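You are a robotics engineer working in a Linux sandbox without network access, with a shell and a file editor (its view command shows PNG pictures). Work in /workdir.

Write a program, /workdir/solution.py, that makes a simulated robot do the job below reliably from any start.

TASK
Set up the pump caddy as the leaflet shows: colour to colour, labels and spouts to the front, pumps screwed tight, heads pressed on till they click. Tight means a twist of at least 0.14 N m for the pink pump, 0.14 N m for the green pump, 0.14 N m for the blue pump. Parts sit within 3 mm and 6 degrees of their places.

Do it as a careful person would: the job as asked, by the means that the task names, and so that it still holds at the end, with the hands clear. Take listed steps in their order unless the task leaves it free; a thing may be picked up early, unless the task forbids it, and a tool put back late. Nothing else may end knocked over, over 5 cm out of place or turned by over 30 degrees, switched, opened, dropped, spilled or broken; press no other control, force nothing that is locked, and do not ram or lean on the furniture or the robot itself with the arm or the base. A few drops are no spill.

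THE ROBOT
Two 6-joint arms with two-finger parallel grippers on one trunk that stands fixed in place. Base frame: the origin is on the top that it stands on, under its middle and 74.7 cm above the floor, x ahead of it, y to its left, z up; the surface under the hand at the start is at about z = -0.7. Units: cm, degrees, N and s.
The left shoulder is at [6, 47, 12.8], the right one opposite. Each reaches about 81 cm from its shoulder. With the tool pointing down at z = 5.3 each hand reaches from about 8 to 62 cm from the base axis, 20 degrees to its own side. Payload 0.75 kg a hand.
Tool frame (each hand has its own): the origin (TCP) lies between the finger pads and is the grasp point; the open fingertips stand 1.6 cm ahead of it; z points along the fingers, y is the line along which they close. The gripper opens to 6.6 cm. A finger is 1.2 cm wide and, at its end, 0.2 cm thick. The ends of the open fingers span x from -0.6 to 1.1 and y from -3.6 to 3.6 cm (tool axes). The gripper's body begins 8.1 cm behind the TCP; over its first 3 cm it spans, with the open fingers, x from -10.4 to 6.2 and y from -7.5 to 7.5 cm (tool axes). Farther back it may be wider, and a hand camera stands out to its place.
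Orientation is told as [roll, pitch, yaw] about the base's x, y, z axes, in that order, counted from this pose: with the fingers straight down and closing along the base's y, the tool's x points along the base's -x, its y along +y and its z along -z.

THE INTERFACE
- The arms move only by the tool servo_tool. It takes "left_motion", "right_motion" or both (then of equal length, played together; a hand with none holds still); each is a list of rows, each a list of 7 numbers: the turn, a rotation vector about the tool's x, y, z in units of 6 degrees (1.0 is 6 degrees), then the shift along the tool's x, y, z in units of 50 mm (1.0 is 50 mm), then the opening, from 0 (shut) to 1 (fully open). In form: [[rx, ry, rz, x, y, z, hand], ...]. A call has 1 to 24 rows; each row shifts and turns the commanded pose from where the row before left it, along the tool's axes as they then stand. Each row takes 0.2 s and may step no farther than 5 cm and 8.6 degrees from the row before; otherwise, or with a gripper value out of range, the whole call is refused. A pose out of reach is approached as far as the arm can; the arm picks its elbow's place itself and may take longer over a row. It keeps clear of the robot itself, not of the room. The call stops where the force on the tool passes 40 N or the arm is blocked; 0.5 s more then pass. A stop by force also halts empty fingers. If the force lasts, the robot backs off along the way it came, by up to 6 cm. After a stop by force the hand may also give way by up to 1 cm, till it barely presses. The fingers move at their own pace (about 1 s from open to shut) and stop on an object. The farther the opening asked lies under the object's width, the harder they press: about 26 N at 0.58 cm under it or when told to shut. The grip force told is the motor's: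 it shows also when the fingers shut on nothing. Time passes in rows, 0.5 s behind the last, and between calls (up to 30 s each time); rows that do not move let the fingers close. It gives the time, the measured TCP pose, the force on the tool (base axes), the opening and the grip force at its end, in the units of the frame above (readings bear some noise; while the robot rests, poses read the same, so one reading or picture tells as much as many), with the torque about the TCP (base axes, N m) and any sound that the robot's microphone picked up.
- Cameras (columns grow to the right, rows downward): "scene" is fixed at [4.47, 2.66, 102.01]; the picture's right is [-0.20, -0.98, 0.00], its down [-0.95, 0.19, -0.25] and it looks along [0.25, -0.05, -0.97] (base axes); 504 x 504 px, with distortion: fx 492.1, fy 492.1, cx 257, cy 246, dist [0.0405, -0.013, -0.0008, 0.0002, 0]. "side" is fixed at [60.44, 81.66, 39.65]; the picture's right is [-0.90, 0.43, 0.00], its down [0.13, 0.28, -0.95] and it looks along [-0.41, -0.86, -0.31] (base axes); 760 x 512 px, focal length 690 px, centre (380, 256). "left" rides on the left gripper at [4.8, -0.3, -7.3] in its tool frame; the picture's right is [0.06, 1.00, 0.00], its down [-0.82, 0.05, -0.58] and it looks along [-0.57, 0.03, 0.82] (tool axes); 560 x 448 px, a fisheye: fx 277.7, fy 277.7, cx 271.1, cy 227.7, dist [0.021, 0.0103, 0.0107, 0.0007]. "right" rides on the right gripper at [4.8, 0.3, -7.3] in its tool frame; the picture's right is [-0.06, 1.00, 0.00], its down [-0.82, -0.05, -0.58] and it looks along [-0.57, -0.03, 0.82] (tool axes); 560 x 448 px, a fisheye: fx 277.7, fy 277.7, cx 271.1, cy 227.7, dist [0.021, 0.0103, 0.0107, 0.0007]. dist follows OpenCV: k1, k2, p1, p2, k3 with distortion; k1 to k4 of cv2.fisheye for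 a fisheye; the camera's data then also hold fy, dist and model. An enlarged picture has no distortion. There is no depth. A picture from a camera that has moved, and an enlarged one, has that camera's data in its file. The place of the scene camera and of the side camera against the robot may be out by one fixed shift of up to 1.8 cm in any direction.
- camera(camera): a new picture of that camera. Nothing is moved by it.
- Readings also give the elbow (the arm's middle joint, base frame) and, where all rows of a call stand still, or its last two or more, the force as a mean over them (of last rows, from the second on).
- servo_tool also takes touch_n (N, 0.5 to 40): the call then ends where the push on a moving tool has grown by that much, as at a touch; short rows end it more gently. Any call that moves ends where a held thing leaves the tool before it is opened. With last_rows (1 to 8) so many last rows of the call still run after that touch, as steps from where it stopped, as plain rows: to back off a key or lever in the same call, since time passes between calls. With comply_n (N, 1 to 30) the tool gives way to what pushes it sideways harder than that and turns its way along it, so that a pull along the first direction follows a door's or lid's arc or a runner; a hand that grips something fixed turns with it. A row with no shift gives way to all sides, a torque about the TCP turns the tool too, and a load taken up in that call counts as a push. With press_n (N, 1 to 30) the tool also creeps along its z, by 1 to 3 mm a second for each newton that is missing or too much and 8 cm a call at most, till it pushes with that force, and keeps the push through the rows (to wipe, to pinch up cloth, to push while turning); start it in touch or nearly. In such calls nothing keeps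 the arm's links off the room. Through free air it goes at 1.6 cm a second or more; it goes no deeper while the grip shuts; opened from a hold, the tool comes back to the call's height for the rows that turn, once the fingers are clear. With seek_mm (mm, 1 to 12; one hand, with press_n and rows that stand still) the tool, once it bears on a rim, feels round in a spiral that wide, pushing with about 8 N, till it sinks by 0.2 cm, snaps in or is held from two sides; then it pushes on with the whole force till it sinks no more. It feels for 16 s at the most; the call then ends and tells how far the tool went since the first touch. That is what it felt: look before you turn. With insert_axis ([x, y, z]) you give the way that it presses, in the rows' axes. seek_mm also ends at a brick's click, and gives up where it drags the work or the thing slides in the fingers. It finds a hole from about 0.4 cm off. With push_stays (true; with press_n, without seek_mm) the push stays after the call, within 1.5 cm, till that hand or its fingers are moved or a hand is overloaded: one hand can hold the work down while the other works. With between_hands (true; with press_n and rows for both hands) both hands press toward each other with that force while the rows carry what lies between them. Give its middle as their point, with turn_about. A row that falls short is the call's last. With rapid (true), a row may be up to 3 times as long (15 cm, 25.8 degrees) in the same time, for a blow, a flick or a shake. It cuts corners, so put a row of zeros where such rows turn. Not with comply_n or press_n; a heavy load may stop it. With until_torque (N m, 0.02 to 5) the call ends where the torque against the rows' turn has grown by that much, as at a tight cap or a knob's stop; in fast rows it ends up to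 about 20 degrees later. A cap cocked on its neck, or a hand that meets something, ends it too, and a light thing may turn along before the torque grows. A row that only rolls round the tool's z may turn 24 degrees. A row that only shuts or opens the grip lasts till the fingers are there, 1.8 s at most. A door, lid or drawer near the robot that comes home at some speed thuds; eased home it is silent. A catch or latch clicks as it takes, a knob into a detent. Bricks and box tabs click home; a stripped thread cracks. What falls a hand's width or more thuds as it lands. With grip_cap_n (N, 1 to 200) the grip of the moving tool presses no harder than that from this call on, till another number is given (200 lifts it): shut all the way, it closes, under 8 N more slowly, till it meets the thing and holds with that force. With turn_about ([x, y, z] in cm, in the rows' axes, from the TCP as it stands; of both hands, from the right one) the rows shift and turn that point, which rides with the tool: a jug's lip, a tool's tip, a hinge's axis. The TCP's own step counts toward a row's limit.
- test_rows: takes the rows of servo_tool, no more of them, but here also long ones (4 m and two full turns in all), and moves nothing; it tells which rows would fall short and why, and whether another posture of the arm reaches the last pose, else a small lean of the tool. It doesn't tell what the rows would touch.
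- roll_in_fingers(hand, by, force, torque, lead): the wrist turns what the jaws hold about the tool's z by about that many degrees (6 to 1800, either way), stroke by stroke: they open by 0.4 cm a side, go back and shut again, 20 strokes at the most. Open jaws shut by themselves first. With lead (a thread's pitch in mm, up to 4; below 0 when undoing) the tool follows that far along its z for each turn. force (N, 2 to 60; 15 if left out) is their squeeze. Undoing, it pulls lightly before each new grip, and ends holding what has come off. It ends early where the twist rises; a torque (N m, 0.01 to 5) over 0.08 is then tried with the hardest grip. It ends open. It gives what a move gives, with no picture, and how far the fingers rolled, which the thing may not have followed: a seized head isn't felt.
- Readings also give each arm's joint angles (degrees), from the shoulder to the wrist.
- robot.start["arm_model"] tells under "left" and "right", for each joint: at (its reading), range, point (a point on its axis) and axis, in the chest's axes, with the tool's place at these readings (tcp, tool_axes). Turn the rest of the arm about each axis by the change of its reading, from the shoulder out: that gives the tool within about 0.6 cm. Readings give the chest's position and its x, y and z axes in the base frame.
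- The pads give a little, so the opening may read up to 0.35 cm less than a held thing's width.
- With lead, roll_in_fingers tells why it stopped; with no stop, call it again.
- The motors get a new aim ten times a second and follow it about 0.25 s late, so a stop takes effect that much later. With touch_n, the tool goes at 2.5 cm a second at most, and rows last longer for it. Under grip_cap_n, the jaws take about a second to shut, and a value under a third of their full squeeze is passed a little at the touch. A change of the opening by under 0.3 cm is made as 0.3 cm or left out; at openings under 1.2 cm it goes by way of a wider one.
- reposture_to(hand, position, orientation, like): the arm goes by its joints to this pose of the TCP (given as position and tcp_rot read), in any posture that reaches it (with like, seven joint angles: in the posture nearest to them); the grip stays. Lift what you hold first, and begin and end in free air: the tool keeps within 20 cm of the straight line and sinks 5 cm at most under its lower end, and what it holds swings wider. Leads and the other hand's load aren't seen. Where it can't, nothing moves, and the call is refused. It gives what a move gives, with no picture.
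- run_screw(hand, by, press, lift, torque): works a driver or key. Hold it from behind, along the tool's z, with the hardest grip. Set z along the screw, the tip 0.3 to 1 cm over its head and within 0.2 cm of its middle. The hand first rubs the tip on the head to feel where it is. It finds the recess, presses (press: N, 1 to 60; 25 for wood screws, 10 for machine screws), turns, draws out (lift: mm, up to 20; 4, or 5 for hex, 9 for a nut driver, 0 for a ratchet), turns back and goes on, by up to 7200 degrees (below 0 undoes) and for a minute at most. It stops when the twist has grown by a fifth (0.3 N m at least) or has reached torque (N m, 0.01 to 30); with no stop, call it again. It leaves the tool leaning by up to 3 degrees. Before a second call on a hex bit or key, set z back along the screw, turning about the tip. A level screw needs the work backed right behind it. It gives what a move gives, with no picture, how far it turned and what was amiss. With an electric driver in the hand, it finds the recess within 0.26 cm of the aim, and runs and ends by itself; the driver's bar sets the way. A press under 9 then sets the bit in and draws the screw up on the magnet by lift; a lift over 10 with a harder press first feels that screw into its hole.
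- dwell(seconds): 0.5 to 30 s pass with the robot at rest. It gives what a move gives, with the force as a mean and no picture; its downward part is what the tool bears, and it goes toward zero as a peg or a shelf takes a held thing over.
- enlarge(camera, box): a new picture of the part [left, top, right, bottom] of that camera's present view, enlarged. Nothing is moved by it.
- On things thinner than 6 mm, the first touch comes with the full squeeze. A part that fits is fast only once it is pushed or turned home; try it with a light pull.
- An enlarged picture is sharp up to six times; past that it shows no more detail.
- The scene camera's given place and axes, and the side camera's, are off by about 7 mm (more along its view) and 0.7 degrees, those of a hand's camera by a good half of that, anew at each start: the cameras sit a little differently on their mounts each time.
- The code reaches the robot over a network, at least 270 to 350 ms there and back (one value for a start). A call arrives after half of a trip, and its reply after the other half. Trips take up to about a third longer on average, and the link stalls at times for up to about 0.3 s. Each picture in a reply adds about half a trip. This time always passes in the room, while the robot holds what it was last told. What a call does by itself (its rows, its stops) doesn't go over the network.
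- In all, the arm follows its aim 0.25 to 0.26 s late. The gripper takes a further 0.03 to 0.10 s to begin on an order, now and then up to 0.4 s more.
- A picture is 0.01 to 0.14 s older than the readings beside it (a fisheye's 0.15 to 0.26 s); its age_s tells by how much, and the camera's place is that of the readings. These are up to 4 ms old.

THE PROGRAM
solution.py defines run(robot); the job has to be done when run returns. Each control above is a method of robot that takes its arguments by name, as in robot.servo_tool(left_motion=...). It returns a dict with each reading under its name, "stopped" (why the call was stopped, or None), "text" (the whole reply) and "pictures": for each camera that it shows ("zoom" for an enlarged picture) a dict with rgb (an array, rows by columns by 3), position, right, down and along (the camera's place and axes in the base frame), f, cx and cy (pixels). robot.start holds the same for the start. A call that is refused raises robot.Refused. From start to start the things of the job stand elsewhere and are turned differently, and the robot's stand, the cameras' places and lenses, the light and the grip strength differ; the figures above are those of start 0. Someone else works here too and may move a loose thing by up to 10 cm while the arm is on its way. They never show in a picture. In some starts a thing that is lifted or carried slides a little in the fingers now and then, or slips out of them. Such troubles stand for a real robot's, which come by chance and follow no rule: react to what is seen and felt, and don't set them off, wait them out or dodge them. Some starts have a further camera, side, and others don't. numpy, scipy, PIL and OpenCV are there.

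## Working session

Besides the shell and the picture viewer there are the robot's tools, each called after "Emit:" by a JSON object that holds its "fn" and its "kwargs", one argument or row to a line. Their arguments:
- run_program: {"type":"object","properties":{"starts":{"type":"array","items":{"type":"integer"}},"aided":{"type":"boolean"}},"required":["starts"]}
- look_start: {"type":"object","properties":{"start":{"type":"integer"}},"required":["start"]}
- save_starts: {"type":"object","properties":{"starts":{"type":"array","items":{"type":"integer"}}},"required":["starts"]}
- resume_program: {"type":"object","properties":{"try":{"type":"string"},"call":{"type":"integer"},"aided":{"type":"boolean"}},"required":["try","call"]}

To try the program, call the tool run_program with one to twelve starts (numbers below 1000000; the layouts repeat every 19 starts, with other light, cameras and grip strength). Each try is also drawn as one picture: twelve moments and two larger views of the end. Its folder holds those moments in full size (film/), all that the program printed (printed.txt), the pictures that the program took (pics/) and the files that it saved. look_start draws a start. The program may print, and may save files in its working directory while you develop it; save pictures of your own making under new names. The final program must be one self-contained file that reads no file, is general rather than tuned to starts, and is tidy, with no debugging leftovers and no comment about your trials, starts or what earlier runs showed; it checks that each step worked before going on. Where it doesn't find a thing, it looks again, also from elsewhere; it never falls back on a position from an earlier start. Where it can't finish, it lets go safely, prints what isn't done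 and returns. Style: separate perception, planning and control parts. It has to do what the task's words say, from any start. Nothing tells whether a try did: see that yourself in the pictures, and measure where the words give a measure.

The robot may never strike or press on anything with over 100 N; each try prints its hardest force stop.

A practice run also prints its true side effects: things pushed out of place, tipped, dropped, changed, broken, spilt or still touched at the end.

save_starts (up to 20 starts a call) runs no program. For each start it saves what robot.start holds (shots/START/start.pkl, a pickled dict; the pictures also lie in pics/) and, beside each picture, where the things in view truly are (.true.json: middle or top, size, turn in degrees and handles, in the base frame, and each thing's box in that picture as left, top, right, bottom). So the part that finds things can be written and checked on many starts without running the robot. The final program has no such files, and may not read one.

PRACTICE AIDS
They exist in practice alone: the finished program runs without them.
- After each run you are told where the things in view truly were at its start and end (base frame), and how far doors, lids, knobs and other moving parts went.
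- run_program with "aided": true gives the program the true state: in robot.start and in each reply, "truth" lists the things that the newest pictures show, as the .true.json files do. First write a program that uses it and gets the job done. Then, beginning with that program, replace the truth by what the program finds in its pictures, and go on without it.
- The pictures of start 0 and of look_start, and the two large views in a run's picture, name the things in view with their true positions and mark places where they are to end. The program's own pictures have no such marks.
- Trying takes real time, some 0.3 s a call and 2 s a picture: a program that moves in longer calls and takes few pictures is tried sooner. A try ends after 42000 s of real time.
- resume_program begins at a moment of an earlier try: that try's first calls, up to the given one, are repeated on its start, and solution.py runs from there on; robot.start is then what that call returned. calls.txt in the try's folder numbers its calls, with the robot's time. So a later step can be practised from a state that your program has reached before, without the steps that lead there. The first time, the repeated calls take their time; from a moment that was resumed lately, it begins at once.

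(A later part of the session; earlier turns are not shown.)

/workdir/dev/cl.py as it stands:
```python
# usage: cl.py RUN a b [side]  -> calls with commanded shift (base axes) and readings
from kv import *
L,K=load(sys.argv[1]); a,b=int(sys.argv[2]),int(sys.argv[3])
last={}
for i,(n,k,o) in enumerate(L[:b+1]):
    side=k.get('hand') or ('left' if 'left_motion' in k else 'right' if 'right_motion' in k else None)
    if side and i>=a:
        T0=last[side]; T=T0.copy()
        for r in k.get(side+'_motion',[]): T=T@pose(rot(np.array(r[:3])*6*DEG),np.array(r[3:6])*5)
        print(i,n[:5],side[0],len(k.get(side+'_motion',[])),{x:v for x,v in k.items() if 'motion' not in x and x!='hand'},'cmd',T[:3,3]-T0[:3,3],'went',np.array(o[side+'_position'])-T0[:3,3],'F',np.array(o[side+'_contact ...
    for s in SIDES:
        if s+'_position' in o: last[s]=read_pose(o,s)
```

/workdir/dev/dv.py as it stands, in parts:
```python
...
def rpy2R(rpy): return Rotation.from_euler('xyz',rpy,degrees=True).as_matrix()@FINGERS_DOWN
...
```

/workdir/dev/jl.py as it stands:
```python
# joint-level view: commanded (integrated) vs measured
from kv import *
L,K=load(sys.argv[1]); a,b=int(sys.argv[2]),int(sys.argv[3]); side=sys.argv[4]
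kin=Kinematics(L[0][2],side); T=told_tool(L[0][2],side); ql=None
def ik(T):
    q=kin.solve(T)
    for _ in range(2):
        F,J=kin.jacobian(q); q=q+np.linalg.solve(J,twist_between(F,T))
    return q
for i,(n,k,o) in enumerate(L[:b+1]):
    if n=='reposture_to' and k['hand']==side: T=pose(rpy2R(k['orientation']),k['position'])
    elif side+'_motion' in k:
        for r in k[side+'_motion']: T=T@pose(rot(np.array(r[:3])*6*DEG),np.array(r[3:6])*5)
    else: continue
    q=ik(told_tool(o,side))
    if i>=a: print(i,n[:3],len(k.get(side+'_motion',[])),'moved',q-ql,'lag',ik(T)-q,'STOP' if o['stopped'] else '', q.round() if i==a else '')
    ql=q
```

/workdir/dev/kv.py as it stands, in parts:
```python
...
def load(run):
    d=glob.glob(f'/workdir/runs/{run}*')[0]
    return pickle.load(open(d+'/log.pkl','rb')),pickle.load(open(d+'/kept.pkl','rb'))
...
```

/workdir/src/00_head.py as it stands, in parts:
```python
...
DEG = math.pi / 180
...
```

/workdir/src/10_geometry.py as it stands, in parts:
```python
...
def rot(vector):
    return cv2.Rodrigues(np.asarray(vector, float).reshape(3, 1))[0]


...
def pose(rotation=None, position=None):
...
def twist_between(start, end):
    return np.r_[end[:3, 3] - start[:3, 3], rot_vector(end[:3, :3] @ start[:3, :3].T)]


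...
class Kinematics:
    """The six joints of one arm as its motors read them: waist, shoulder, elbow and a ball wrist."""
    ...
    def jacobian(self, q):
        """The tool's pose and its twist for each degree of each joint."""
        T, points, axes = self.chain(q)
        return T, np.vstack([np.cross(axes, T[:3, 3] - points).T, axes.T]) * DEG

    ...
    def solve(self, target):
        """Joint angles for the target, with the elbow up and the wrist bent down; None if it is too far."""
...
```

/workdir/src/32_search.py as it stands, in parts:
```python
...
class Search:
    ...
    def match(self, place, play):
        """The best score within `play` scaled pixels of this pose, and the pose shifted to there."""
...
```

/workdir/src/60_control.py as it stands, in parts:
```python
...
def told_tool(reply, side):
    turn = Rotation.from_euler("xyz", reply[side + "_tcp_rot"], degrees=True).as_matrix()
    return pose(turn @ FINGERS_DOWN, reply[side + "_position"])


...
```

```bash
cd /workdir; r=013_start2; n=$(grep -n "LEG green pump" runs/$r/log.txt | head -1 | cut -d: -f1); tail -n +$n runs/$r/log.txt | grep -E "screw|turn|truth|height|LEG" | cut -c1-170 | awk '/LEG blue pump/{exit} {print}' | awk '!/turn/ || NR%2==0 || /twist -?0\.[1-9]/'; echo; grep -E "truth" runs/013_start13/log.txt runs/013_start2/log.txt | cut -c1-200
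```

```text
[290] LEG green pump right lean 0 at [ 0.00  0.00  0.85] cost 0.28 True [-0.01  2.66 10.87]
[313] height 1.20 short -0.17 [-0.00  2.68 11.83]
[314] height 0.90 short 0.10 [  0.03   2.73  11.82]
[315] height 0.60 short 0.10 [-0.04  2.77 11.51]
[316] height 0.30 short 0.01 [  0.01   2.73  11.12]
[317] height -0.00 short -0.05 [  0.02   2.70  10.75]
[318] height -0.30 short 0.25 [  0.02   2.70  10.75]
[319] height -0.60 short 0.55 [-0.02  2.72 10.75]
[323] screw right 0.32036020784460095
[331] turn 12 lag 0.43 twist 0.03 [-0.04 -0.02 -0.01] [ 0.11 -0.30 -1.20] 3.1 {}
[333] turn 36 lag 0.41 twist 0.01 [-0.03 -0.01 -0.02] [-1.46  1.01  0.10] 3.1 {}
[335] turn 60 lag 0.32 twist 0.03 [-0.04 -0.00 -0.01] [ 5.34 -2.49 -4.12] 3.09 {}
[337] turn 84 lag 0.42 twist 0.02 [-0.06 -0.00 -0.07] [-5.49  1.58  3.62] 3.09 {}
[339] turn 108 lag 0.51 twist 0.04 [-0.06 -0.03 -0.11] [-2.16 -0.42  4.31] 3.09 {}
[341] turn 132 lag 0.60 twist 0.09 [-0.04 -0.03 -0.12] [ 6.25 -3.93 -0.12] 3.08 {}
[343] turn 156 lag 0.42 twist 0.07 [-0.01 -0.04 -0.15] [ 7.06 -3.98  0.18] 3.08 {}
[345] turn 180 lag 0.49 twist 0.05 [-0.02 -0.01 -0.17] [-2.66  0.94  1.31] 3.08 {}
[347] turn 204 lag 0.12 twist 0.08 [ 0.02 -0.02 -0.18] [ 1.65 -0.49  2.39] 3.08 {}
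[349] turn 228 lag 0.40 twist 0.06 [-0.03 -0.01 -0.21] [-0.13  0.28 -2.80] 3.08 {}
[351] turn 252 lag 0.39 twist 0.05 [-0.01  0.00 -0.22] [ 1.38 -1.32  0.20] 3.08 {}
[353] truth [('green conditioner bottle', [31.0, -5.4, 6.8], -97.0, 0), ('green pump', [31.0, -5.4, 9.1], 69.0, 0), ('pump caddy', [28.4, -5.2, 2.5], -94.0, 0)]
[360] turn 24 lag 0.51 twist 0.02 [ 0.02  0.04 -0.01] [-4.50  1.63  1.42] 3.1 {}
[362] turn 48 lag 0.50 twist 0.05 [ 0.04  0.02 -0.01] [ 4.79 -1.41 -0.12] 3.12 {}
[364] turn 72 lag 0.61 twist 0.04 [ 0.03 -0.01 -0.05] [-2.31  1.76  0.11] 3.1 {}
[366] turn 96 lag 0.32 twist 0.05 [-0.01 -0.05 -0.07] [-0.64  0.56 -0.40] 3.1 {}
[368] turn 120 lag 0.19 twist 0.02 [-0.06 -0.03 -0.12] [-5.40  1.58  1.42] 3.1 {}
[370] turn 144 lag 0.11 twist 0.03 [-0.06 -0.03 -0.14] [-6.38  1.43  3.83] 3.1 {}
[372] turn 168 lag 0.40 twist 0.06 [-0.03 -0.04 -0.14] [-0.51  0.28  2.00] 3.1 {}
[374] turn 192 lag 0.31 twist 0.07 [-0.04 -0.04 -0.15] [-0.75 -0.64  2.21] 3.1 {}
[376] turn 216 lag 0.11 twist 0.06 [-0.04 -0.03 -0.17] [ 1.36 -0.92  0.20] 3.1 {}
[378] turn 240 lag 0.39 twist 0.06 [-0.03 -0.04 -0.18] [ 8.45 -5.50  0.37] 3.1 {}
[380] turn 264 lag 0.29 twist 0.06 [-0.02 -0.04 -0.20] [ 0.12 -0.39 -0.40] 3.1 {}
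[381] truth [('green conditioner bottle', [31.0, -5.4, 6.8], -97.0, 1), ('green pump', [31.0, -5.5, 9.0], 166.0, 1), ('pump caddy', [28.4, -5.2, 2.5], -94.0, 0)]
[387] turn 12 lag 0.41 twist 0.07 [-0.03  0.04 -0.01] [-2.10 -0.13 -0.69] 3.08 {}
[389] turn 36 lag 0.39 twist 0.06 [-0.03  0.01 -0.04] [-1.82  0.39  1.11] 3.08 {}
[390] turn 48 lag 0.18 twist 0.10 [-0.02 -0.01 -0.05] [-2.79  1.44  1.31] 3.08 {}
[391] turn 60 lag 0.59 twist 0.04 [-0.04 -0.02 -0.08] [-7.14  2.48  3.93] 3.08 {}
[393] turn 84 lag -0.02 twist 0.00 [-0.05 -0.02 -0.10] [-3.93  2.07  1.21] 3.08 {}
[395] turn 108 lag 0.49 twist 0.10 [-0.01 -0.00 -0.09] [ 2.67 -2.74  0.29] 3.08 {}
[397] turn 132 lag 0.28 twist 0.03 [-0.04 -0.05 -0.10] [-2.00  1.58 -0.59] 3.06 {}
[399] turn 156 lag 0.30 twist 0.01 [-0.03 -0.02 -0.13] [-5.08  2.90  1.42] 3.06 {}
[401] turn 180 lag 0.40 twist 0.06 [-0.04 -0.05 -0.15] [ 1.01 -1.74  0.50] 3.06 {}
[403] turn 204 lag 0.27 twist 0.08 [-0.06 -0.04 -0.15] [-1.75  0.80  0.51] 3.06 {}
[405] turn 228 lag 0.40 twist 0.05 [-0.07 -0.02 -0.17] [-1.58  1.31  1.40] 3.06 {}
[407] turn 252 lag 0.11 twist 0.02 [-0.05  0.01 -0.17] [-4.49  1.43  0.22] 3.06 {}
[409] truth [('green conditioner bottle', [31.0, -5.5, 6.8], -96.0, 1), ('green pump', [31.0, -5.5, 8.8], -95.0, 1), ('pump caddy', [28.4, -5.2, 2.5], -94.0, 0)]
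[416] turn 24 lag 0.12 twist 0.06 [ 0.04  0.03 -0.04] [ 1.65 -0.70  0.39] 3.06 {}
[418] turn 48 lag 0.50 twist 0.07 [ 0.02  0.00 -0.08] [-4.84  2.62  4.82] 3.06 {}
[420] turn 72 lag 0.50 twist 0.04 [ 0.01  0.01 -0.08] [ 2.08 -1.17  0.69] 3.06 {}
[422] turn 96 lag 0.40 twist 0.04 [ 0.01  0.02 -0.08] [ 5.44 -2.28 -0.72] 3.06 {}
[424] turn 120 lag 0.30 twist 0.04 [ 0.02  0.05 -0.07] [ 2.17 -0.97  0.99] 3.06 {}
[426] turn 144 lag 0.09 twist 0.03 [ 0.03  0.07 -0.07] [-1.56  1.01  0.30] 3.06 {}
[428] turn 168 lag 0.20 twist 0.07 [ 0.04  0.09 -0.08] [ 5.52 -1.77  0.38] 3.06 {}
[430] turn 192 lag -0.01 twist 0.01 [ 0.03  0.08 -0.08] [-0.90  0.56  6.40] 3.06 {}
[432] turn 216 lag 0.09 twist 0.09 [-0.03  0.02 -0.12] [ 4.94 -3.60  1.59] 3.08 {}
[434] turn 240 lag -0.01 twist 0.03 [-0.02  0.00 -0.15] [-1.72  0.61  3.71] 3.08 {}
[436] turn 264 lag -0.09 twist 0.05 [-0.02  0.05 -0.16] [-3.61  2.20  5.81] 3.08 {}
[437] truth [('green conditioner bottle', [31.1, -5.5, 6.9], -96.0, 2), ('green pump', [31.1, -5.5, 8.7], 3.0, 2), ('pump caddy', [28.4, -5.2, 2.5], -94.0, 0)]

runs/013_start13/log.txt:[236] truth [('pink shampoo bottle', [28.3, -2.6, 6.4], -106.0, 0), ('pink pump', [28.3, -2.6, 8.8], 33.0, 0), ('pump caddy', [24.0, -8.9, 2.2], -104.0, 0)]
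runs/013_start13/log.txt:[264] truth [('pink shampoo bottle', [28.3, -2.6, 6.5], -106.0, 1), ('pink pump', [28.4, -2.7, 8.7], 129.0, 1), ('pump caddy', [24.0, -8.9, 2.2], -104.0, 0)]
runs/013_start13/log.txt:[292] truth [('pink shampoo bottle', [28.3, -2.6, 6.4], -107.0, 0), ('pink pump', [28.3, -2.6, 8.4], -133.0, 0), ('pump caddy', [24.0, -8.9, 2.2], -104.0, 0)]
runs/013_start13/log.txt:[320] truth [('pink shampoo bottle', [28.4, -2.6, 6.5], -106.0, 1), ('pink pump', [28.4, -2.6, 8.3], -36.0, 1), ('pump caddy', [24.0, -8.9, 2.2], -104.0, 0)]
runs/013_start13/log.txt:[398] truth [('green conditioner bottle', [26.5, -9.5, 6.4], -106.0, 0), ('green pump', [26.5, -9.5, 8.8], 69.0, 0), ('pump caddy', [24.0, -8.9, 2.2], -104.0, 0)]
runs/013_start13/log.txt:[426] truth [('green conditioner bottle', [26.5, -9.5, 6.4], -105.0, 1), ('green pump', [26.5, -9.4, 8.6], 165.0, 1), ('pump caddy', [24.0, -8.9, 2.2], -104.0, 0)]
runs/013_start13/log.txt:[454] truth [('green conditioner bottle', [26.4, -9.5, 6.5], -105.0, 3), ('green pump', [26.3, -9.4, 8.5], -99.0, 3), ('pump caddy', [24.0, -8.9, 2.2], -104.0, 0)]
runs/013_start13/log.txt:[482] truth [('green conditioner bottle', [26.4, -9.4, 6.5], -105.0, 3), ('green pump', [26.4, -9.3, 8.4], 10.0, 3), ('pump caddy', [24.0, -8.9, 2.2], -104.0, 0)]
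runs/013_start13/log.txt:[556] truth [('blue body wash bottle', [24.7, -16.5, 6.4], -106.0, 0), ('blue pump', [24.7, -16.5, 8.8], 71.0, 0), ('pump caddy', [24.0, -8.9, 2.2], -104.0, 0)]
runs/013_start13/log.txt:[584] truth [('blue body wash bottle', [24.7, -16.5, 6.4], -106.0, 0), ('blue pump', [24.7, -16.5, 8.6], 170.0, 0), ('pump caddy', [24.0, -8.9, 2.2], -104.0, 0)]
runs/013_start13/log.txt:[604] truth [('blue body wash bottle', [24.7, -16.5, 6.4], -107.0, 0), ('blue pump', [24.7, -16.5, 8.5], 0.0, 0), ('pump caddy', [24.0, -8.9, 2.2], -104.0, 0)]
runs/013_start2/log.txt:[249] truth [('pink shampoo bottle', [31.6, 1.8, 6.8], -96.0, 0), ('pink pump', [31.6, 1.8, 9.1], 77.0, 0), ('pump caddy', [28.4, -5.2, 2.5], -94.0, 0)]
runs/013_start2/log.txt:[277] truth [('pink shampoo bottle', [31.6, 1.9, 6.9], -96.0, 3), ('pink pump', [31.7, 2.0, 9.1], -176.0, 3), ('pump caddy', [28.4, -5.2, 2.5], -94.0, 0)]
runs/013_start2/log.txt:[287] truth [('pink shampoo bottle', [31.3, 2.0, 6.9], -94.0, 3), ('pink pump', [31.3, 2.1, 9.1], 156.0, 3), ('pump caddy', [28.4, -5.2, 2.5], -94.0, 0)]
runs/013_start2/log.txt:[353] truth [('green conditioner bottle', [31.0, -5.4, 6.8], -97.0, 0), ('green pump', [31.0, -5.4, 9.1], 69.0, 0), ('pump caddy', [28.4, -5.2, 2.5], -94.0, 0)]
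runs/013_start2/log.txt:[381] truth [('green conditioner bottle', [31.0, -5.4, 6.8], -97.0, 1), ('green pump', [31.0, -5.5, 9.0], 166.0, 1), ('pump caddy', [28.4, -5.2, 2.5], -94.0, 0)]
runs/013_start2/log.txt:[409] truth [('green conditioner bottle', [31.0, -5.5, 6.8], -96.0, 1), ('green pump', [31.0, -5.5, 8.8], -95.0, 1), ('pump caddy', [28.4, -5.2, 2.5], -94.0, 0)]
runs/013_start2/log.txt:[437] truth [('green conditioner bottle', [31.1, -5.5, 6.9], -96.0, 2), ('green pump', [31.1, -5.5, 8.7], 3.0, 2), ('pump caddy', [28.4, -5.2, 2.5], -94.0, 0)]
runs/013_start2/log.txt:[509] truth [('blue body wash bottle', [30.5, -12.5, 6.8], -96.0, 0), ('blue pump', [30.5, -12.5, 9.1], 56.0, 0), ('pump caddy', [28.4, -5.2, 2.5], -94.0, 0)]
runs/013_start2/log.txt:[537] truth [('blue body wash bottle', [30.4, -12.6, 6.8], -97.0, 0), ('blue pump', [30.4, -12.6, 9.0], 153.0, 0), ('pump caddy', [28.4, -5.2, 2.5], -94.0, 0)]
runs/013_start2/log.txt:[565] truth [('blue body wash bottle', [30.4, -12.6, 6.8], -97.0, 0), ('blue pump', [30.4, -12.6, 8.8], -106.0, 0), ('pump caddy', [28.4, -5.2, 2.5], -94.0, 0)]
runs/013_start2/log.txt:[593] truth [('blue body wash bottle', [30.4, -12.6, 6.8], -97.0, 0), ('blue pump', [30.5, -12.6, 8.6], -12.0, 0), ('pump caddy', [28.4, -5.2, 2.5], -94.0, 0)]
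```

```bash
cd /workdir && grep -E "^\[(59[89]|60[0-9])\]" runs/013_start13/log.txt | cut -c1-150; grep -E "^\[(27[0-9]|28[0-9])\] turn" runs/013_start2/log.txt | cut -c1-150;  n=$(grep -n "LEG pink head" runs/013_start13/log.txt | head -1 | cut -d: -f1); tail -n +$n runs/013_start13/log.txt | grep -E "height|LEG|measure|gripped" | cut -c1-170 | awk '/LEG blue head/{exit} {print}'
```

```text
[598] turn 108 lag 0.40 twist 0.16 [-0.02  0.09 -0.06] [ 3.73 -0.90  3.61] 3.04 {}
[599] turn 120 lag 0.10 twist 0.12 [-0.03  0.10 -0.05] [ 4.06 -0.19  3.61] 3.04 {}
[600] turn 132 lag 0.40 twist 0.16 [-0.04  0.10 -0.05] [ 4.29 -0.24  1.91] 3.04 {}
[601] turn 144 lag 0.71 twist 0.21 [-0.03  0.13 -0.05] [ 3.38 -0.36  4.21] 3.04 {}
[602] turn 156 lag 0.52 twist 0.22 [-0.02  0.14 -0.06] [-0.30  1.92 10.19] 3.04 {}
[603] turn 168 lag 1.41 twist 0.34 [-0.00  0.16 -0.05] [ 0.92 -0.04  9.90] 3.04 {}
[604] truth [('blue body wash bottle', [24.7, -16.5, 6.4], -107.0, 0), ('blue pump', [24.7, -16.5, 8.5], 0.0, 0), ('pump caddy', [24.0, -8.9, 2.2], -1
[606] fix right sup 0.70 n 131 [ 0.04  0.03  0.01  0.02 -0.00  0.10]
[606] measure blue pump sup 0.88 n 50 [ 0.01 -0.08 -0.14  0.04 -0.04 -0.07] at [  7.19   2.59  10.36]
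[607] LEG pink head right lean 0 at [ 0.00  0.00  1.75] cost 1.39 True [-7.22  2.70 12.38]
[609] fix right sup 0.95 n 82 [ 0.04  0.01  0.01  0.03 -0.08  0.07]
[609] measure pink head sup 0.72 n 48 [ 0.01  0.06 -0.03  0.00  0.01  0.13] at [17.51  4.10 -0.03]
[609] measure pink head sup 0.73 n 49 [ 0.01  0.06 -0.03  0.00  0.01  0.13] at [17.51  4.10 -0.03]
[270] turn 192 lag -0.41 twist 0.10 [ 0.12 -0.07 -0.05] [  8.05   2.21  10.24] 3.04 {}
[271] turn 204 lag -0.52 twist 0.11 [ 0.14 -0.03 -0.03] [ 4.36 -0.12  6.57] 3.04 {}
[272] turn 216 lag -0.70 twist 0.08 [ 0.14 -0.03 -0.05] [ 10.79   3.68  12.22] 3.04 {}
[273] turn 228 lag -0.21 twist 0.10 [ 0.14 -0.05 -0.06] [ 10.72   4.68  11.51] 3.04 {}
[274] turn 240 lag -0.22 twist 0.14 [ 0.10 -0.11 -0.06] [ 0.57 -2.66  3.11] 3.04 {}
[275] turn 252 lag -0.43 twist 0.07 [ 0.13 -0.11 -0.09] [ 7.62  2.58  7.84] 3.04 {}
[276] turn 264 lag -0.42 twist 0.07 [ 0.08 -0.12 -0.11] [ 5.48  1.14  5.06] 3.04 {}
[283] turn 12 lag -0.42 twist 0.09 [-0.12  0.14 -0.02] [ 6.31  3.99  4.64] 3.08 {}
[284] turn 24 lag -0.42 twist 0.12 [-0.18  0.25  0.10] [-9.31 -5.25 -0.12] 3.09 {}
[285] turn 36 lag -0.82 twist 0.14 [-0.09  0.36  0.13] [ 0.91  2.39  7.18] 3.03 {}
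[286] turn 48 lag -1.52 twist 0.32 [-0.14  0.60  0.15] [ 16.25  13.22  13.74] 2.95 {}
[607] LEG pink head right lean 0 at [ 0.00  0.00  1.75] cost 1.39 True [-7.22  2.70 12.38]
[609] measure pink head sup 0.72 n 48 [ 0.01  0.06 -0.03  0.00  0.01  0.13] at [17.51  4.10 -0.03]
[609] measure pink head sup 0.73 n 49 [ 0.01  0.06 -0.03  0.00  0.01  0.13] at [17.51  4.10 -0.03]
[611] measure pink head sup 0.77 n 57 [ 0.03  0.01 -0.05  0.01 -0.02  0.10] at [17.53  4.11 -0.08]
[611] measure pink head sup 0.76 n 56 [ 0.03  0.01 -0.06  0.01 -0.02  0.10] at [17.53  4.12 -0.08]
[614] gripped pink head 2.34 32.0
[615] measure pink head sup 0.81 n 67 [-0.06 -0.02  0.14 -0.03  0.09  0.68] at [ 17.46   4.09   0.05]
[615] measure pink head sup 0.82 n 67 [-0.07 -0.01  0.13  0.19  0.22  0.81] at [ 17.45   4.10   0.05]
[618] measure pink head sup 0.68 n 21 [-0.00  0.01  0.01  0.06  0.00  0.01] at [-7.29  2.23 15.58]
[618] measure pink head sup 0.53 n 25 [-0.03 -0.36  0.55  4.20  0.27  3.16] at [-7.32  1.86 16.12]
[618] measure pink pump sup 0.00 n 0 [ 0.00  0.00  0.00  0.00  0.00  0.00] at [-7.22  2.69 10.08]
[618] measure pink pump sup 0.00 n 0 [ 0.00  0.00  0.00  0.00  0.00  0.00] at [-7.22  2.69 10.08]
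[625] measure pink head sup 0.69 n 20 [-0.00  0.02 -0.02  0.06  0.01 -0.01] at [-7.27  2.65 14.40]
[625] measure pink head sup 0.71 n 20 [-0.00  0.12 -0.09  2.07 -0.04 -0.05] at [-7.27  2.75 14.34]
[627] height 0.99 short 0.01 [-7.26  2.68 13.37] {'stopped': None}
[628] height 0.79 short 0.22 [-7.24  2.68 13.38] {'stopped': None}
[629] height 0.59 short 0.40 [-7.34  2.71 13.36] {'stopped': None}
[630] height 0.39 short 0.45 [-7.36  2.69 13.21] {'stopped': None}
[631] height 0.19 short 0.55 [-7.41  2.70 13.09] {'stopped': None}
[632] height -0.01 short 0.73 [-7.41  2.71 13.08] {'stopped': None}
[633] height -0.21 short 0.85 [-7.48  2.71 12.99] {'stopped': None}
[634] height -0.41 short 1.04 [-7.53  2.73 12.98] {'stopped': None}
[635] measure pink head sup 0.77 n 17 [ 0.00  0.02 -0.02  0.05 -0.00 -0.00] at [-7.53  2.74 12.95]
[635] measure pink head sup 0.77 n 17 [ 0.00  0.10 -0.07  1.86 -0.09 -0.00] at [-7.53  2.82 12.90]
[638] measure pink head sup 0.75 n 18 [ 0.28 -0.10 -0.01  0.00  0.02 -0.40] at [-7.24  2.64 12.95]
[638] measure pink head sup 0.67 n 16 [ 0.29 -0.05 -0.02 -0.00  0.00 -0.54] at [-7.23  2.69 12.93]
[638] LEG green head right lean 0 at [ 0.00  0.00  1.75] cost 0.87 True [  0.02   2.74  12.48]
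[640] measure green head sup 0.91 n 60 [-0.04  0.05 -0.04  0.02  0.02 -0.32] at [17.47 -2.88 -0.04]
[642] measure green head sup 0.97 n 71 [ 0.00 -0.01  0.03 -0.01 -0.01 -0.11] at [17.48 -2.89 -0.01]
[645] gripped green head 2.34 32.0
[646] measure green head sup 0.90 n 73 [ 0.08 -0.03  0.04 -0.44 -0.22  0.02] at [17.54 -2.90  0.04]
[649] measure green head sup 1.00 n 31 [-0.01  0.01 -0.08 -0.12 -0.03 -0.05] at [  0.09   2.58  15.28]
[649] measure green pump sup 0.00 n 4 [ 0.03 -0.03 -0.03  0.02  0.01  0.00] at [  0.04   2.69  10.14]
[649] measure green pump sup 0.00 n 4 [ 0.03 -0.05 -0.01  0.00  0.00  0.00] at [  0.04   2.67  10.17]
[651] measure green head sup 0.97 n 29 [-0.00  0.00 -0.00 -0.07 -0.02 -0.04] at [-0.03  2.74 14.59]
[653] height 0.99 short 0.04 [-0.04  2.77 13.51] {'stopped': None}
[654] height 0.79 short 0.13 [-0.09  2.79 13.37] {'stopped': None}
[655] height 0.59 short 0.17 [-0.04  2.78 13.23] {'stopped': None}
[656] height 0.39 short 0.34 [-0.08  2.79 13.20] {'stopped': None}
[657] height 0.19 short 0.42 [-0.09  2.79 13.08] {'stopped': None}
[658] height -0.01 short 0.53 [-0.09  2.78 12.98] {'stopped': None}
[659] height -0.21 short 0.66 [-0.23  2.80 12.90] {'stopped': None}
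[660] height -0.41 short 0.85 [-0.27  2.81 12.88] {'stopped': None}
[661] height -0.61 short 1.04 [-0.30  2.82 12.87] {'stopped': None}
[662] measure green head sup 1.00 n 27 [-0.02 -0.00 -0.05 -0.13 -0.03 -0.27] at [-0.33  2.81 12.81]
[665] measure green head sup 1.00 n 25 [ 0.27 -0.03  0.03  0.01  0.02  0.21] at [-0.05  2.81 12.86]
```

```bash
cd /workdir/dev && python3 - <<'EOF'
from kv import *
import collections
for r in ('013_start2','013_start13'):
    L,K=load(r)
    keys=collections.Counter(k for n,kw,o in L for k in o if not k.startswith(('left','right')))
    print(dict(keys))
    print(collections.Counter(n for n,kw,o in L))
    for i,(n,kw,o) in enumerate(L):
        for line in o.get('text','').split('\n'):
            if not re.match(r'(left|right|chest|time)',line) and n=='servo_tool': print(i,line[:150])
EOF
python3 cl.py 013_start13 653 664; grep -E "height|LEG" ../runs/013_start2/log.txt | tail -32 | cut -c1-120; python3 kv.py 013_start13 3 420 0 618,635,638,651,662,665
```

```text
{'stopped': 696, 'text': 696, 'time_s': 562, 'chest position': 562, 'chest axes': 562, 'truth': 696, 'pictures': 696, 'arm_model': 1, 'taken': 122, '3.48 times; it has an f, cx and cy of its own': 1, '6.03 times; it has an f, cx and cy of its own': 2, '6.01 times; it has an f, cx and cy of its own': 5, '6.02 times; it has an f, cx and cy of its own': 2, '4.41 times; it has an f, cx and cy of its own': 1, '4.63 times; it has an f, cx and cy of its own': 1, 'heard': 1}
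Counter({'servo_tool': 559, 'camera': 122, 'enlarge': 12, 'reposture_to': 2, 'start': 1})
686 heard: snap
{'stopped': 702, 'text': 702, 'time_s': 571, 'chest position': 571, 'chest axes': 571, 'truth': 702, 'pictures': 702, 'arm_model': 1, 'taken': 120, '4.59 times; it has an f, cx and cy of its own': 1, '6.01 times; it has an f, cx and cy of its own': 4, '6.02 times; it has an f, cx and cy of its own': 3, '6.03 times; it has an f, cx and cy of its own': 2, '6.00 times; it has an f, cx and cy of its own': 1, 'heard': 1}
Counter({'servo_tool': 568, 'camera': 120, 'enlarge': 11, 'reposture_to': 2, 'start': 1})
694 heard: snap
653 servo r 4 {} cmd [-0.12  0.10 -1.28] went [ 0.03  0.02 -0.49] F [ 0.90  0.50  2.60] t 1130.0 w 2.34  
654 servo r 3 {} cmd [-0.05 -0.13  1.31] went [ 0.03  0.02 -0.14] F [ 3.30  7.80  0.40] t 1131.4 w 2.34  
655 servo r 3 {} cmd [ 0.03  0.09 -1.71] went [-0.01 -0.03 -0.14] F [ 1.80  1.50  7.10] t 1132.8 w 2.34  
656 servo r 3 {} cmd [-0.00  0.00 -0.20] went [ 0.01  0.01 -0.03] F [ 0.20  0.50  6.90] t 1134.2 w 2.34  
657 servo r 4 {} cmd [-0.00  0.00 -0.20] went [ 0.00  0.02 -0.12] F [-0.10  1.60 10.90] t 1135.9 w 2.34  
658 servo r 4 {} cmd [-0.00  0.00 -0.20] went [ 0.00  0.02 -0.09] F [  0.80   3.40  14.90] t 1137.5 w 2.34  
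659 servo r 4 {} cmd [-0.00  0.00 -0.20] went [ 0.02  0.08 -0.07] F [  1.80   5.10  18.60] t 1139.1 w 2.34  
660 servo r 4 {} cmd [-0.00  0.00 -0.20] went [ 0.02  0.04 -0.01] F [  1.50   4.10  18.90] t 1140.7 w 2.34  
661 servo r 5 {} cmd [ 0.00  0.00 -0.20] went [ 0.01  0.01 -0.01] F [-0.80  0.10 16.80] t 1142.5 w 2.34  
663 servo r 1 {} cmd [ 0.00  0.00  0.00] went [-0.09 -0.16 -1.11] F [-0.20 -0.20  2.40] t 1144.3 w 3.74  
664 servo r 6 {} cmd [ 0.02 -0.03  6.45] went [ 0.01  0.01  4.50] F [-0.30 -0.50 -5.60] t 1146.4 w 3.74  
[473] height -0.00 short 0.10 [  7.05   2.65  10.76]
[474] height -0.30 short 0.40 [  7.01   2.67  10.76]
[475] height -0.60 short 0.69 [  6.99   2.67  10.76]
[598] LEG pink head right lean -15 at [ 0.00  0.00  1.75] cost 2.27 True [-7.16  2.42 12.76]
[621] height 0.99 short 0.07 [-7.20  2.46 13.81] {'stopped': None}
[622] height 0.79 short 0.27 [-7.21  2.46 13.82] {'stopped': None}
[623] height 0.59 short 0.45 [-7.21  2.46 13.80] {'stopped': None}
[624] height 0.39 short 0.66 [-7.27  2.48 13.80] {'stopped': None}
[625] height 0.19 short 0.87 [-7.26  2.50 13.81] {'stopped': None}
[626] height -0.01 short 1.07 [-7.31  2.54 13.81] {'stopped': None}
[630] LEG green head right lean 0 at [ 0.00  0.00  1.75] cost 0.86 True [-0.08  2.78 12.50]
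[650] height 0.99 short 0.19 [-0.05  2.74 13.68] {'stopped': None}
[651] height 0.79 short 0.15 [-0.05  2.73 13.44] {'stopped': None}
[652] height 0.59 short 0.15 [-0.05  2.74 13.24] {'stopped': None}
[653] height 0.39 short 0.23 [-0.08  2.74 13.11] {'stopped': None}
[654] height 0.19 short 0.35 [-0.07  2.75 13.04] {'stopped': None}
[655] height -0.01 short 0.50 [-0.16  2.76 13.00] {'stopped': None}
[656] height -0.21 short 0.64 [-0.12  2.79 12.93] {'stopped': None}
[657] height -0.41 short 0.83 [-0.14  2.80 12.92] {'stopped': None}
[658] height -0.61 short 1.01 [-0.15  2.80 12.90] {'stopped': None}
[662] LEG blue head right lean 0 at [ 0.00  0.00  1.75] cost 0.78 True [  7.21   2.69  12.41]
[678] height 0.99 short -0.04 [  7.25   2.69  13.35] {'stopped': None}
[679] height 0.79 short 0.06 [  7.21   2.70  13.25] {'stopped': None}
[680] height 0.59 short 0.06 [  7.14   2.73  13.05] {'stopped': None}
[681] height 0.39 short 0.25 [  7.08   2.76  13.02] {'stopped': None}
[682] height 0.19 short 0.32 [  7.13   2.75  12.91] {'stopped': None}
[683] height -0.01 short 0.48 [  7.15   2.74  12.87] {'stopped': None}
[684] height -0.21 short 0.68 [  7.07   2.77  12.87] {'stopped': None}
[685] height -0.41 short 0.63 [  7.12   2.71  12.63] {'stopped': None}
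[686] height -0.61 short 0.74 [  7.10   2.72  12.53] {'stopped': None, 'heard': 'snap'}
[687] height -0.81 short 0.83 [  7.10   2.78  12.42] {'stopped': None}
[688] height -1.01 short 1.04 [  7.09   2.78  12.43] {'stopped': None}
```

```bash
cd /workdir/dev && python3 cl.py 013_start2 621 627 | cut -c1-130; python3 cl.py 013_start2 680 690| cut -c1-130; python3 cl.py 013_start13 688 697| cut -c1-130; python3 jl.py 013_start13 654 663 right; python3 - <<'EOF'
from kv import *
L,K=load('013_start13'); print(L[661][2]['text'][:330])
EOF
```

```text
621 servo r 3 {} cmd [-0.08 -0.19 -0.84] went [ 0.00 -0.01 -0.30] F [  4.90  11.40   6.30] t 1114.7 w 2.34  
622 servo r 3 {} cmd [ 0.00  0.00 -0.20] went [ 0.00  0.00  0.00] F [ 1.80  6.60  4.30] t 1116.1 w 2.34  
623 servo r 3 {} cmd [-0.02 -0.08  0.74] went [-0.01 -0.01 -0.01] F [  5.90  15.00   5.80] t 1117.5 w 2.34  
624 servo r 4 {} cmd [-0.01  0.13 -2.09] went [ 0.01  0.04  0.01] F [  2.70   9.50  16.90] t 1119.2 w 2.35  
625 servo r 4 {} cmd [ 0.12 -0.06 -0.20] went [ 0.01 -0.01  0.00] F [  2.90   8.80  16.70] t 1120.8 w 2.34  
626 servo r 5 {} cmd [ 0.00  0.00 -0.20] went [ 0.04  0.03  0.01] F [  3.20   8.60  17.70] t 1122.6 w 2.34  
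680 servo r 3 {} cmd [-0.07 -0.10 -0.34] went [ 0.03  0.08 -0.20] F [ 1.80  1.60  9.30] t 1207.0 w 2.35  
681 servo r 3 {} cmd [-0.00 -0.00 -0.20] went [ 0.03  0.05 -0.03] F [  0.30   1.40  11.30] t 1208.4 w 2.35  
682 servo r 3 {} cmd [-0.00  0.00 -0.20] went [-0.02 -0.07 -0.11] F [  1.30   3.20  14.90] t 1209.8 w 2.35  
683 servo r 4 {} cmd [-0.00  0.00 -0.20] went [-0.01 -0.01 -0.05] F [  1.30   2.50  15.30] t 1211.4 w 2.35  
684 servo r 4 {} cmd [-0.00  0.00 -0.20] went [ 0.02  0.06  0.00] F [  1.10   1.30  17.30] t 1213.1 w 2.35  
685 servo r 4 {} cmd [ 0.09 -0.06 -0.20] went [-0.05 -0.05 -0.23] F [  0.70   1.30  15.50] t 1214.7 w 2.35  
686 servo r 4 {} cmd [ 0.00  0.00 -0.20] went [ 0.01  0.00 -0.10] F [-1.40 -1.90 11.60] t 1216.3 w 2.35  
687 servo r 4 {} cmd [ 0.04 -0.03 -0.20] went [ 0.06  0.02 -0.11] F [-0.70  1.20 17.30] t 1217.9 w 2.35  
688 servo r 5 {} cmd [-0.13  0.09 -0.20] went [-0.01  0.01  0.00] F [ 0.20 -1.00 16.00] t 1219.7 w 2.35  
690 servo r 1 {} cmd [ 0.00  0.00  0.00] went [-0.06 -0.03 -0.92] F [ 0.60  0.10  4.50] t 1221.5 w 3.75  
688 servo r 3 {} cmd [-0.06  0.04 -0.20] went [ 0.01  0.02 -0.12] F [ 0.00 -2.00  7.40] t 1181.7 w 2.34  
689 servo r 4 {} cmd [-0.04  0.03 -0.20] went [ 0.03  0.10 -0.12] F [  1.10   0.50  11.60] t 1183.3 w 2.34  
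690 servo r 4 {} cmd [ 0.14 -0.07 -0.20] went [-0.01 -0.02 -0.05] F [  1.40   1.50  15.60] t 1184.9 w 2.34  
691 servo r 4 {} cmd [-0.00  0.00 -0.20] went [-0.01 -0.04 -0.13] F [  1.80   3.00  20.40] t 1186.5 w 2.34  
692 servo r 4 {} cmd [-0.04  0.03 -0.20] went [ 0.01  0.01 -0.01] F [-0.60 -0.50 18.50] t 1188.1 w 2.34  
693 servo r 5 {} cmd [ 0.04 -0.02 -0.20] went [-0.01  0.02 -0.06] F [-0.70 -0.60 17.50] t 1189.9 w 2.34  
694 servo r 5 {} cmd [ 0.00  0.01 -0.20] went [ 0.02  0.01 -0.26] F [  0.30   1.20  19.00] t 1191.8 w 2.34  
695 servo r 5 {} cmd [-0.04  0.03 -0.20] went [ 0.00  0.00  0.00] F [ 0.40 -1.20 19.30] t 1193.6 w 2.34  
697 servo r 1 {} cmd [ 0.00  0.00  0.00] went [-0.10 -0.12 -1.08] F [ 1.10  1.10  4.50] t 1195.4 w 3.74  
654 ser 3 moved [-0.04 -0.19  0.56  0.04 -0.81  0.15] lag [ 0.66 -1.80 -0.12 -0.60  0.13  1.24]  [62.00 13.00 85.00 -1.00 79.00 57.00]
655 ser 3 moved [ 0.01  0.03  0.22 -0.05 -0.18 -0.17] lag [ 0.64  0.23 -0.04 -0.55 -0.06  0.84]  
656 ser 3 moved [-0.03 -0.02  0.09  0.06 -0.15 -0.04] lag [ 0.67  0.31  0.17 -0.61 -0.27  1.17]  
657 ser 4 moved [ 0.03 -0.02  0.27 -0.03 -0.38  0.04] lag [ 0.65  0.40  0.19 -0.58 -0.24  1.13]  
658 ser 4 moved [ 0.01  0.06  0.09 -0.00 -0.15  0.02] lag [ 0.63  0.40  0.40 -0.57 -0.45  1.12]  
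659 ser 4 moved [ 0.01 -0.21  0.46  0.02 -0.83  0.00] lag [ 0.62  0.68  0.23 -0.60  0.02  1.12]  
660 ser 4 moved [ 0.01 -0.00  0.03 -0.03 -0.17  0.02] lag [ 0.60  0.75  0.49 -0.57 -0.17  1.11]  
661 ser 5 moved [-0.01 -0.21  0.33 -0.00 -0.49 -0.01] lag [ 0.61  1.04  0.44 -0.57 -0.04  1.12]  
663 ser 1 moved [-0.03  1.01  0.64  0.08 -0.16  0.02] lag [ 0.64  0.02 -0.20 -0.65  0.11  1.10]  
time_s: 1142.5
left_position: [26.14, 55.77, 27.39]
left_tcp_rot: [-0.1, 0.3, 0.3]
left_contact_force: [4.0, 2.7, 0.5]
left_mean force: [4.04, 1.4, 1.14]
left_wrist_torque: [0.04, -0.12, 0.02]
left_width: 6.4
left_grip_force: 0.0
left_joint angles: [-23.5, -25.4, 0.0, 106.0, -0.1, 99.8, -23.2]
left_elbow: [-0.9, 44.01, 42.5]
rig
```

View /workdir/v/a.png

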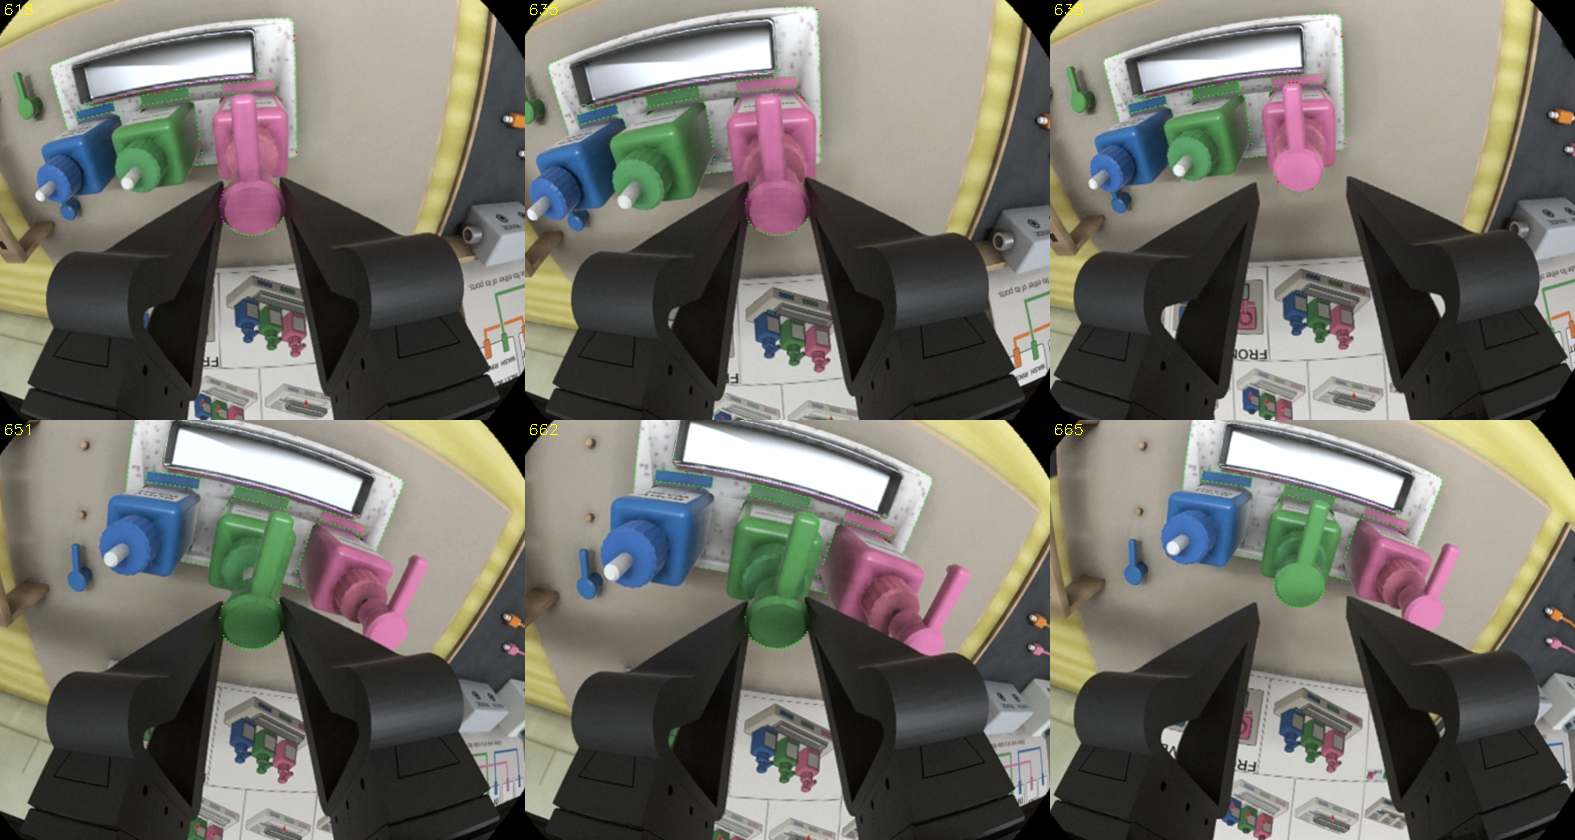

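```bash
cd /workdir/dev && cat > drift.py <<'EOF'
from kv import *
L,K=load(sys.argv[1]); side=sys.argv[2]
kin=Kinematics(L[0][2],side); T=told_tool(L[0][2],side); out=[]
def ik(T):
    q=kin.solve(T)
    for _ in range(2):
        F,J=kin.jacobian(q); q=q+np.linalg.solve(J,twist_between(F,T))
    return q
for i,(n,k,o) in enumerate(L):
    if n=='reposture_to' and k['hand']==side: T=pose(rpy2R(k['orientation']),k['position'])
    elif side+'_motion' in k:
        for r in k[side+'_motion']: T=T@pose(rot(np.array(r[:3])*6*DEG),np.array(r[3:6])*5)
    else: continue
    q=ik(told_tool(o,side)); out.append(np.r_[i,ik(T)-q])
out=np.array(out)
for c in np.array_split(out,int(sys.argv[3])): print(int(c[0,0]),np.median(c[:,1:],0),np.std(c[:,1:],0))
EOF
python3 drift.py 013_start13 right 25;  python3 drift.py 013_start2 right 12
```

```text
3 [ 0.00 -0.24  0.00  0.05 -0.29  0.23] [ 0.13  0.84  0.40  0.23  0.18  0.27]
63 [-0.04 -0.17 -0.28 -0.14 -0.10  0.13] [ 0.17  0.90  0.53  0.23  0.36  0.23]
92 [-0.01 -0.12 -0.04 -0.04 -0.08  0.13] [ 0.38  0.82  0.42  0.23  0.27  0.36]
187 [ 0.02 -0.06 -0.44  0.06  0.16  0.01] [ 0.12  0.96  0.28  0.14  0.29  0.23]
213 [-0.03 -1.04 -0.38 -0.10  0.06  0.56] [ 0.10  0.44  0.06  0.08  0.06  0.18]
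234 [ 0.05 -1.02 -0.48 -0.07 -0.02  0.55] [ 0.10  0.39  0.11  0.11  0.15  0.25]
257 [ 0.03 -1.04 -0.42 -0.25  0.03  0.69] [ 0.06  0.24  0.17  0.06  0.18  0.28]
280 [ 0.02 -1.07 -0.36 -0.31  0.02  0.70] [ 0.12  0.43  0.10  0.10  0.08  0.26]
303 [ 0.10 -1.08 -0.28 -0.27 -0.16  0.71] [ 0.08  0.32  0.20  0.07  0.18  0.25]
326 [ 0.38 -0.76 -0.32 -0.24  0.05  0.69] [ 0.16  0.59  0.45  0.10  0.21  0.28]
352 [ 0.32 -0.22 -0.16 -0.21 -0.07  0.43] [ 0.09  0.70  0.32  0.09  0.20  0.19]
376 [ 0.33  0.00 -0.08 -0.05 -0.21  0.93] [ 0.03  0.32  0.19  0.09  0.08  0.20]
396 [ 0.56  0.01 -0.33 -0.14  0.04  1.01] [ 0.12  0.48  0.17  0.15  0.13  0.27]
418 [ 0.51  0.00 -0.03 -0.29  0.08  1.08] [ 0.10  0.48  0.17  0.24  0.16  0.28]
440 [ 0.62  0.01  0.08 -0.19  0.14  1.30] [ 0.11  0.45  0.20  0.17  0.13  0.28]
462 [ 0.94  0.06  0.15  0.24  0.48  1.74] [ 0.27  0.25  0.23  0.34  0.19  0.16]
483 [ 0.86 -1.05 -0.33 -0.51  0.02  1.28] [ 0.32  0.64  0.44  0.14  0.17  0.44]
509 [ 0.58 -0.01 -0.20 -0.49  0.01  1.16] [ 0.10  0.58  0.35  0.12  0.24  0.11]
534 [ 0.87  0.21 -0.21 -0.17 -0.09  1.63] [ 0.10  0.03  0.32  0.14  0.16  0.15]
554 [ 0.87  0.17 -0.23 -0.47 -0.16  1.70] [ 0.07  0.35  0.16  0.16  0.17  0.34]
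576 [ 0.79  0.19 -0.25 -0.33 -0.12  1.79] [ 0.10  0.38  0.30  0.13  0.17  0.32]
598 [ 0.83 -0.10 -0.21 -0.59 -0.08  1.83] [ 0.31  0.82  0.43  0.24  0.20  0.73]
624 [ 0.46  0.05 -0.20 -0.65  0.12  0.98] [ 0.34  0.68  0.50  0.14  0.29  0.55]
652 [ 0.62 -0.35  0.34 -0.57 -0.07  1.15] [ 0.11  0.83  0.47  0.11  0.25  0.26]
677 [ 0.83  0.05  0.17 -0.46 -0.04  1.49] [ 0.29  1.14  0.54  0.12  0.30  0.38]
3 [-0.22 -0.33 -0.06 -0.03  0.09 -0.10] [ 0.23  0.96  0.51  0.22  0.31  0.27]
115 [-0.01 -1.07 -0.17  0.05 -0.08  0.00] [ 0.14  0.91  0.41  0.16  0.24  0.23]
218 [ 0.06 -0.67  0.13  0.06 -0.21 -0.06] [ 0.12  0.94  0.37  0.13  0.28  0.22]
336 [-0.04 -1.37  0.18  0.03 -0.25  0.37] [ 0.10  0.51  0.25  0.09  0.25  0.24]
373 [ 0.15 -1.38  0.20 -0.13 -0.28  0.42] [ 0.11  0.38  0.12  0.12  0.10  0.22]
411 [ 0.29 -1.40  0.24 -0.16 -0.38  0.48] [ 0.14  0.60  0.14  0.13  0.13  0.27]
452 [ 0.33 -0.45  0.22 -0.14 -0.21  0.28] [ 0.08  0.70  0.39  0.10  0.32  0.22]
494 [ 0.48 -0.44  0.23 -0.03 -0.20  0.73] [ 0.12  0.30  0.13  0.14  0.16  0.22]
531 [ 0.50 -0.46  0.26 -0.20 -0.03  0.79] [ 0.11  0.36  0.18  0.10  0.13  0.31]
570 [ 0.54 -0.34  0.29 -0.29 -0.10  0.97] [ 0.13  0.49  0.30  0.31  0.20  0.31]
609 [ 0.56 -1.40  0.13 -0.47 -0.27  0.57] [ 0.14  1.03  0.45  0.17  0.28  0.22]
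652 [ 0.54 -0.19  0.45 -0.34 -0.43  0.43] [ 0.28  0.76  0.33  0.16  0.25  0.18]
```

```bash
cd /workdir && sed -n '318,324p' runs/013_start13/calls.txt | cut -c1-150; cd dev; python3 cl.py 013_start13 318 322 | cut -c1-140; python3 - <<'EOF'
from kv import *
L,K=load('013_start13')
for i in (208,235,240,263,270,291,298,319, 534,555,561,583,589,603): print(i,L[i][0],L[i][2].get('right_position'))
# joint stiffness by regression of read torques on lags
for run,side in (('013_start13','right'),('013_start2','left')):
    L,K=load(run); kin=Kinematics(L[0][2],side); T=told_tool(L[0][2],side); R=[]
    def ik(T):
        q=kin.solve(T)
        for _ in range(2):
            F,J=kin.jacobian(q); q=q+np.linalg.solve(J,twist_between(F,T))
        return q
    for i,(n,k,o) in enumerate(L):
        if n=='reposture_to' and k['hand']==side: T=pose(rpy2R(k['orientation']),k['position'])
        elif side+'_motion' in k:
            for r in k[side+'_motion']: T=T@pose(rot(np.array(r[:3])*6*DEG),np.array(r[3:6])*5)
        else: continue
        q=ik(told_tool(o,side)); _,J=kin.jacobian(q); J=J/DEG; J[:3]/=100
        R.append(np.r_[ik(T)-q,-J.T@np.r_[o[side+'_contact_force'],o[side+'_wrist_torque']],q])
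    R=np.array(R); D=np.diff(R,axis=0); D=D[abs(D[:,12:17]).max(1)<3]
    for j in range(6):
        k=(D[:,j]@D[:,6+j])/(D[:,j]@D[:,j]); print(side,j+1,'Nm/deg %.3f'%k,'res %.2f of %.2f'%(np.std(D[:,6+j]-k*D[:,j]),np.std(D[:,6+j])))
EOF
```

```text
318 562.2 s servo_tool
319 563.8 s servo_tool
320 564.1 s camera
321 565.4 s servo_tool
322 571.1 s servo_tool
323 574.7 s servo_tool
324 575.0 s camera
318 servo r 4 {} cmd [-0.00 -0.00 -0.01] went [ 0.00  0.00 -0.01] F [ 2.40  5.40  2.90] t 562.2 w 3.14  
319 servo r 4 {} cmd [-0.00 -0.00 -0.01] went [ 0.00  0.00 -0.01] F [ 3.10  6.20  2.30] t 563.8 w 3.14  
321 servo r 1 {'grip_cap_n': 200} cmd [ 0.00  0.00  0.00] went [ 0.07 -0.01  0.00] F [ 3.60  6.50  2.40] t 565.4 w 4.83  
322 servo r 24 {} cmd [ 0.08  0.18  0.36] went [ 0.09  0.03  0.13] F [-0.10  1.20 -0.20] t 571.1 w 4.83  
208 camera None
235 servo_tool [27.9, -1.88, 12.72]
240 camera None
263 servo_tool [27.89, -1.87, 12.78]
270 servo_tool [27.87, -1.88, 12.81]
291 servo_tool [27.86, -1.84, 12.64]
298 servo_tool [28.0, -1.83, 12.79]
319 servo_tool [28.02, -1.78, 12.65]
534 servo_tool [24.29, -15.72, 12.81]
555 servo_tool [24.43, -15.82, 12.66]
561 servo_tool [24.36, -15.79, 12.4]
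583 servo_tool [24.46, -15.83, 12.18]
589 servo_tool [24.37, -15.76, 11.93]
603 servo_tool [24.51, -15.79, 11.9]
right 1 Nm/deg 1.097 res 0.38 of 0.40
right 2 Nm/deg 1.068 res 1.58 of 1.68
right 3 Nm/deg 4.894 res 1.62 of 2.11
right 4 Nm/deg 0.315 res 0.18 of 0.18
right 5 Nm/deg 0.067 res 0.97 of 0.97
right 6 Nm/deg 0.062 res 0.04 of 0.04
left 1 Nm/deg 1.701 res 0.48 of 0.53
left 2 Nm/deg 0.215 res 2.26 of 2.27
left 3 Nm/deg 4.344 res 2.12 of 3.06
left 4 Nm/deg 0.170 res 0.19 of 0.19
left 5 Nm/deg 0.023 res 1.80 of 1.80
left 6 Nm/deg 0.082 res 0.04 of 0.05
```

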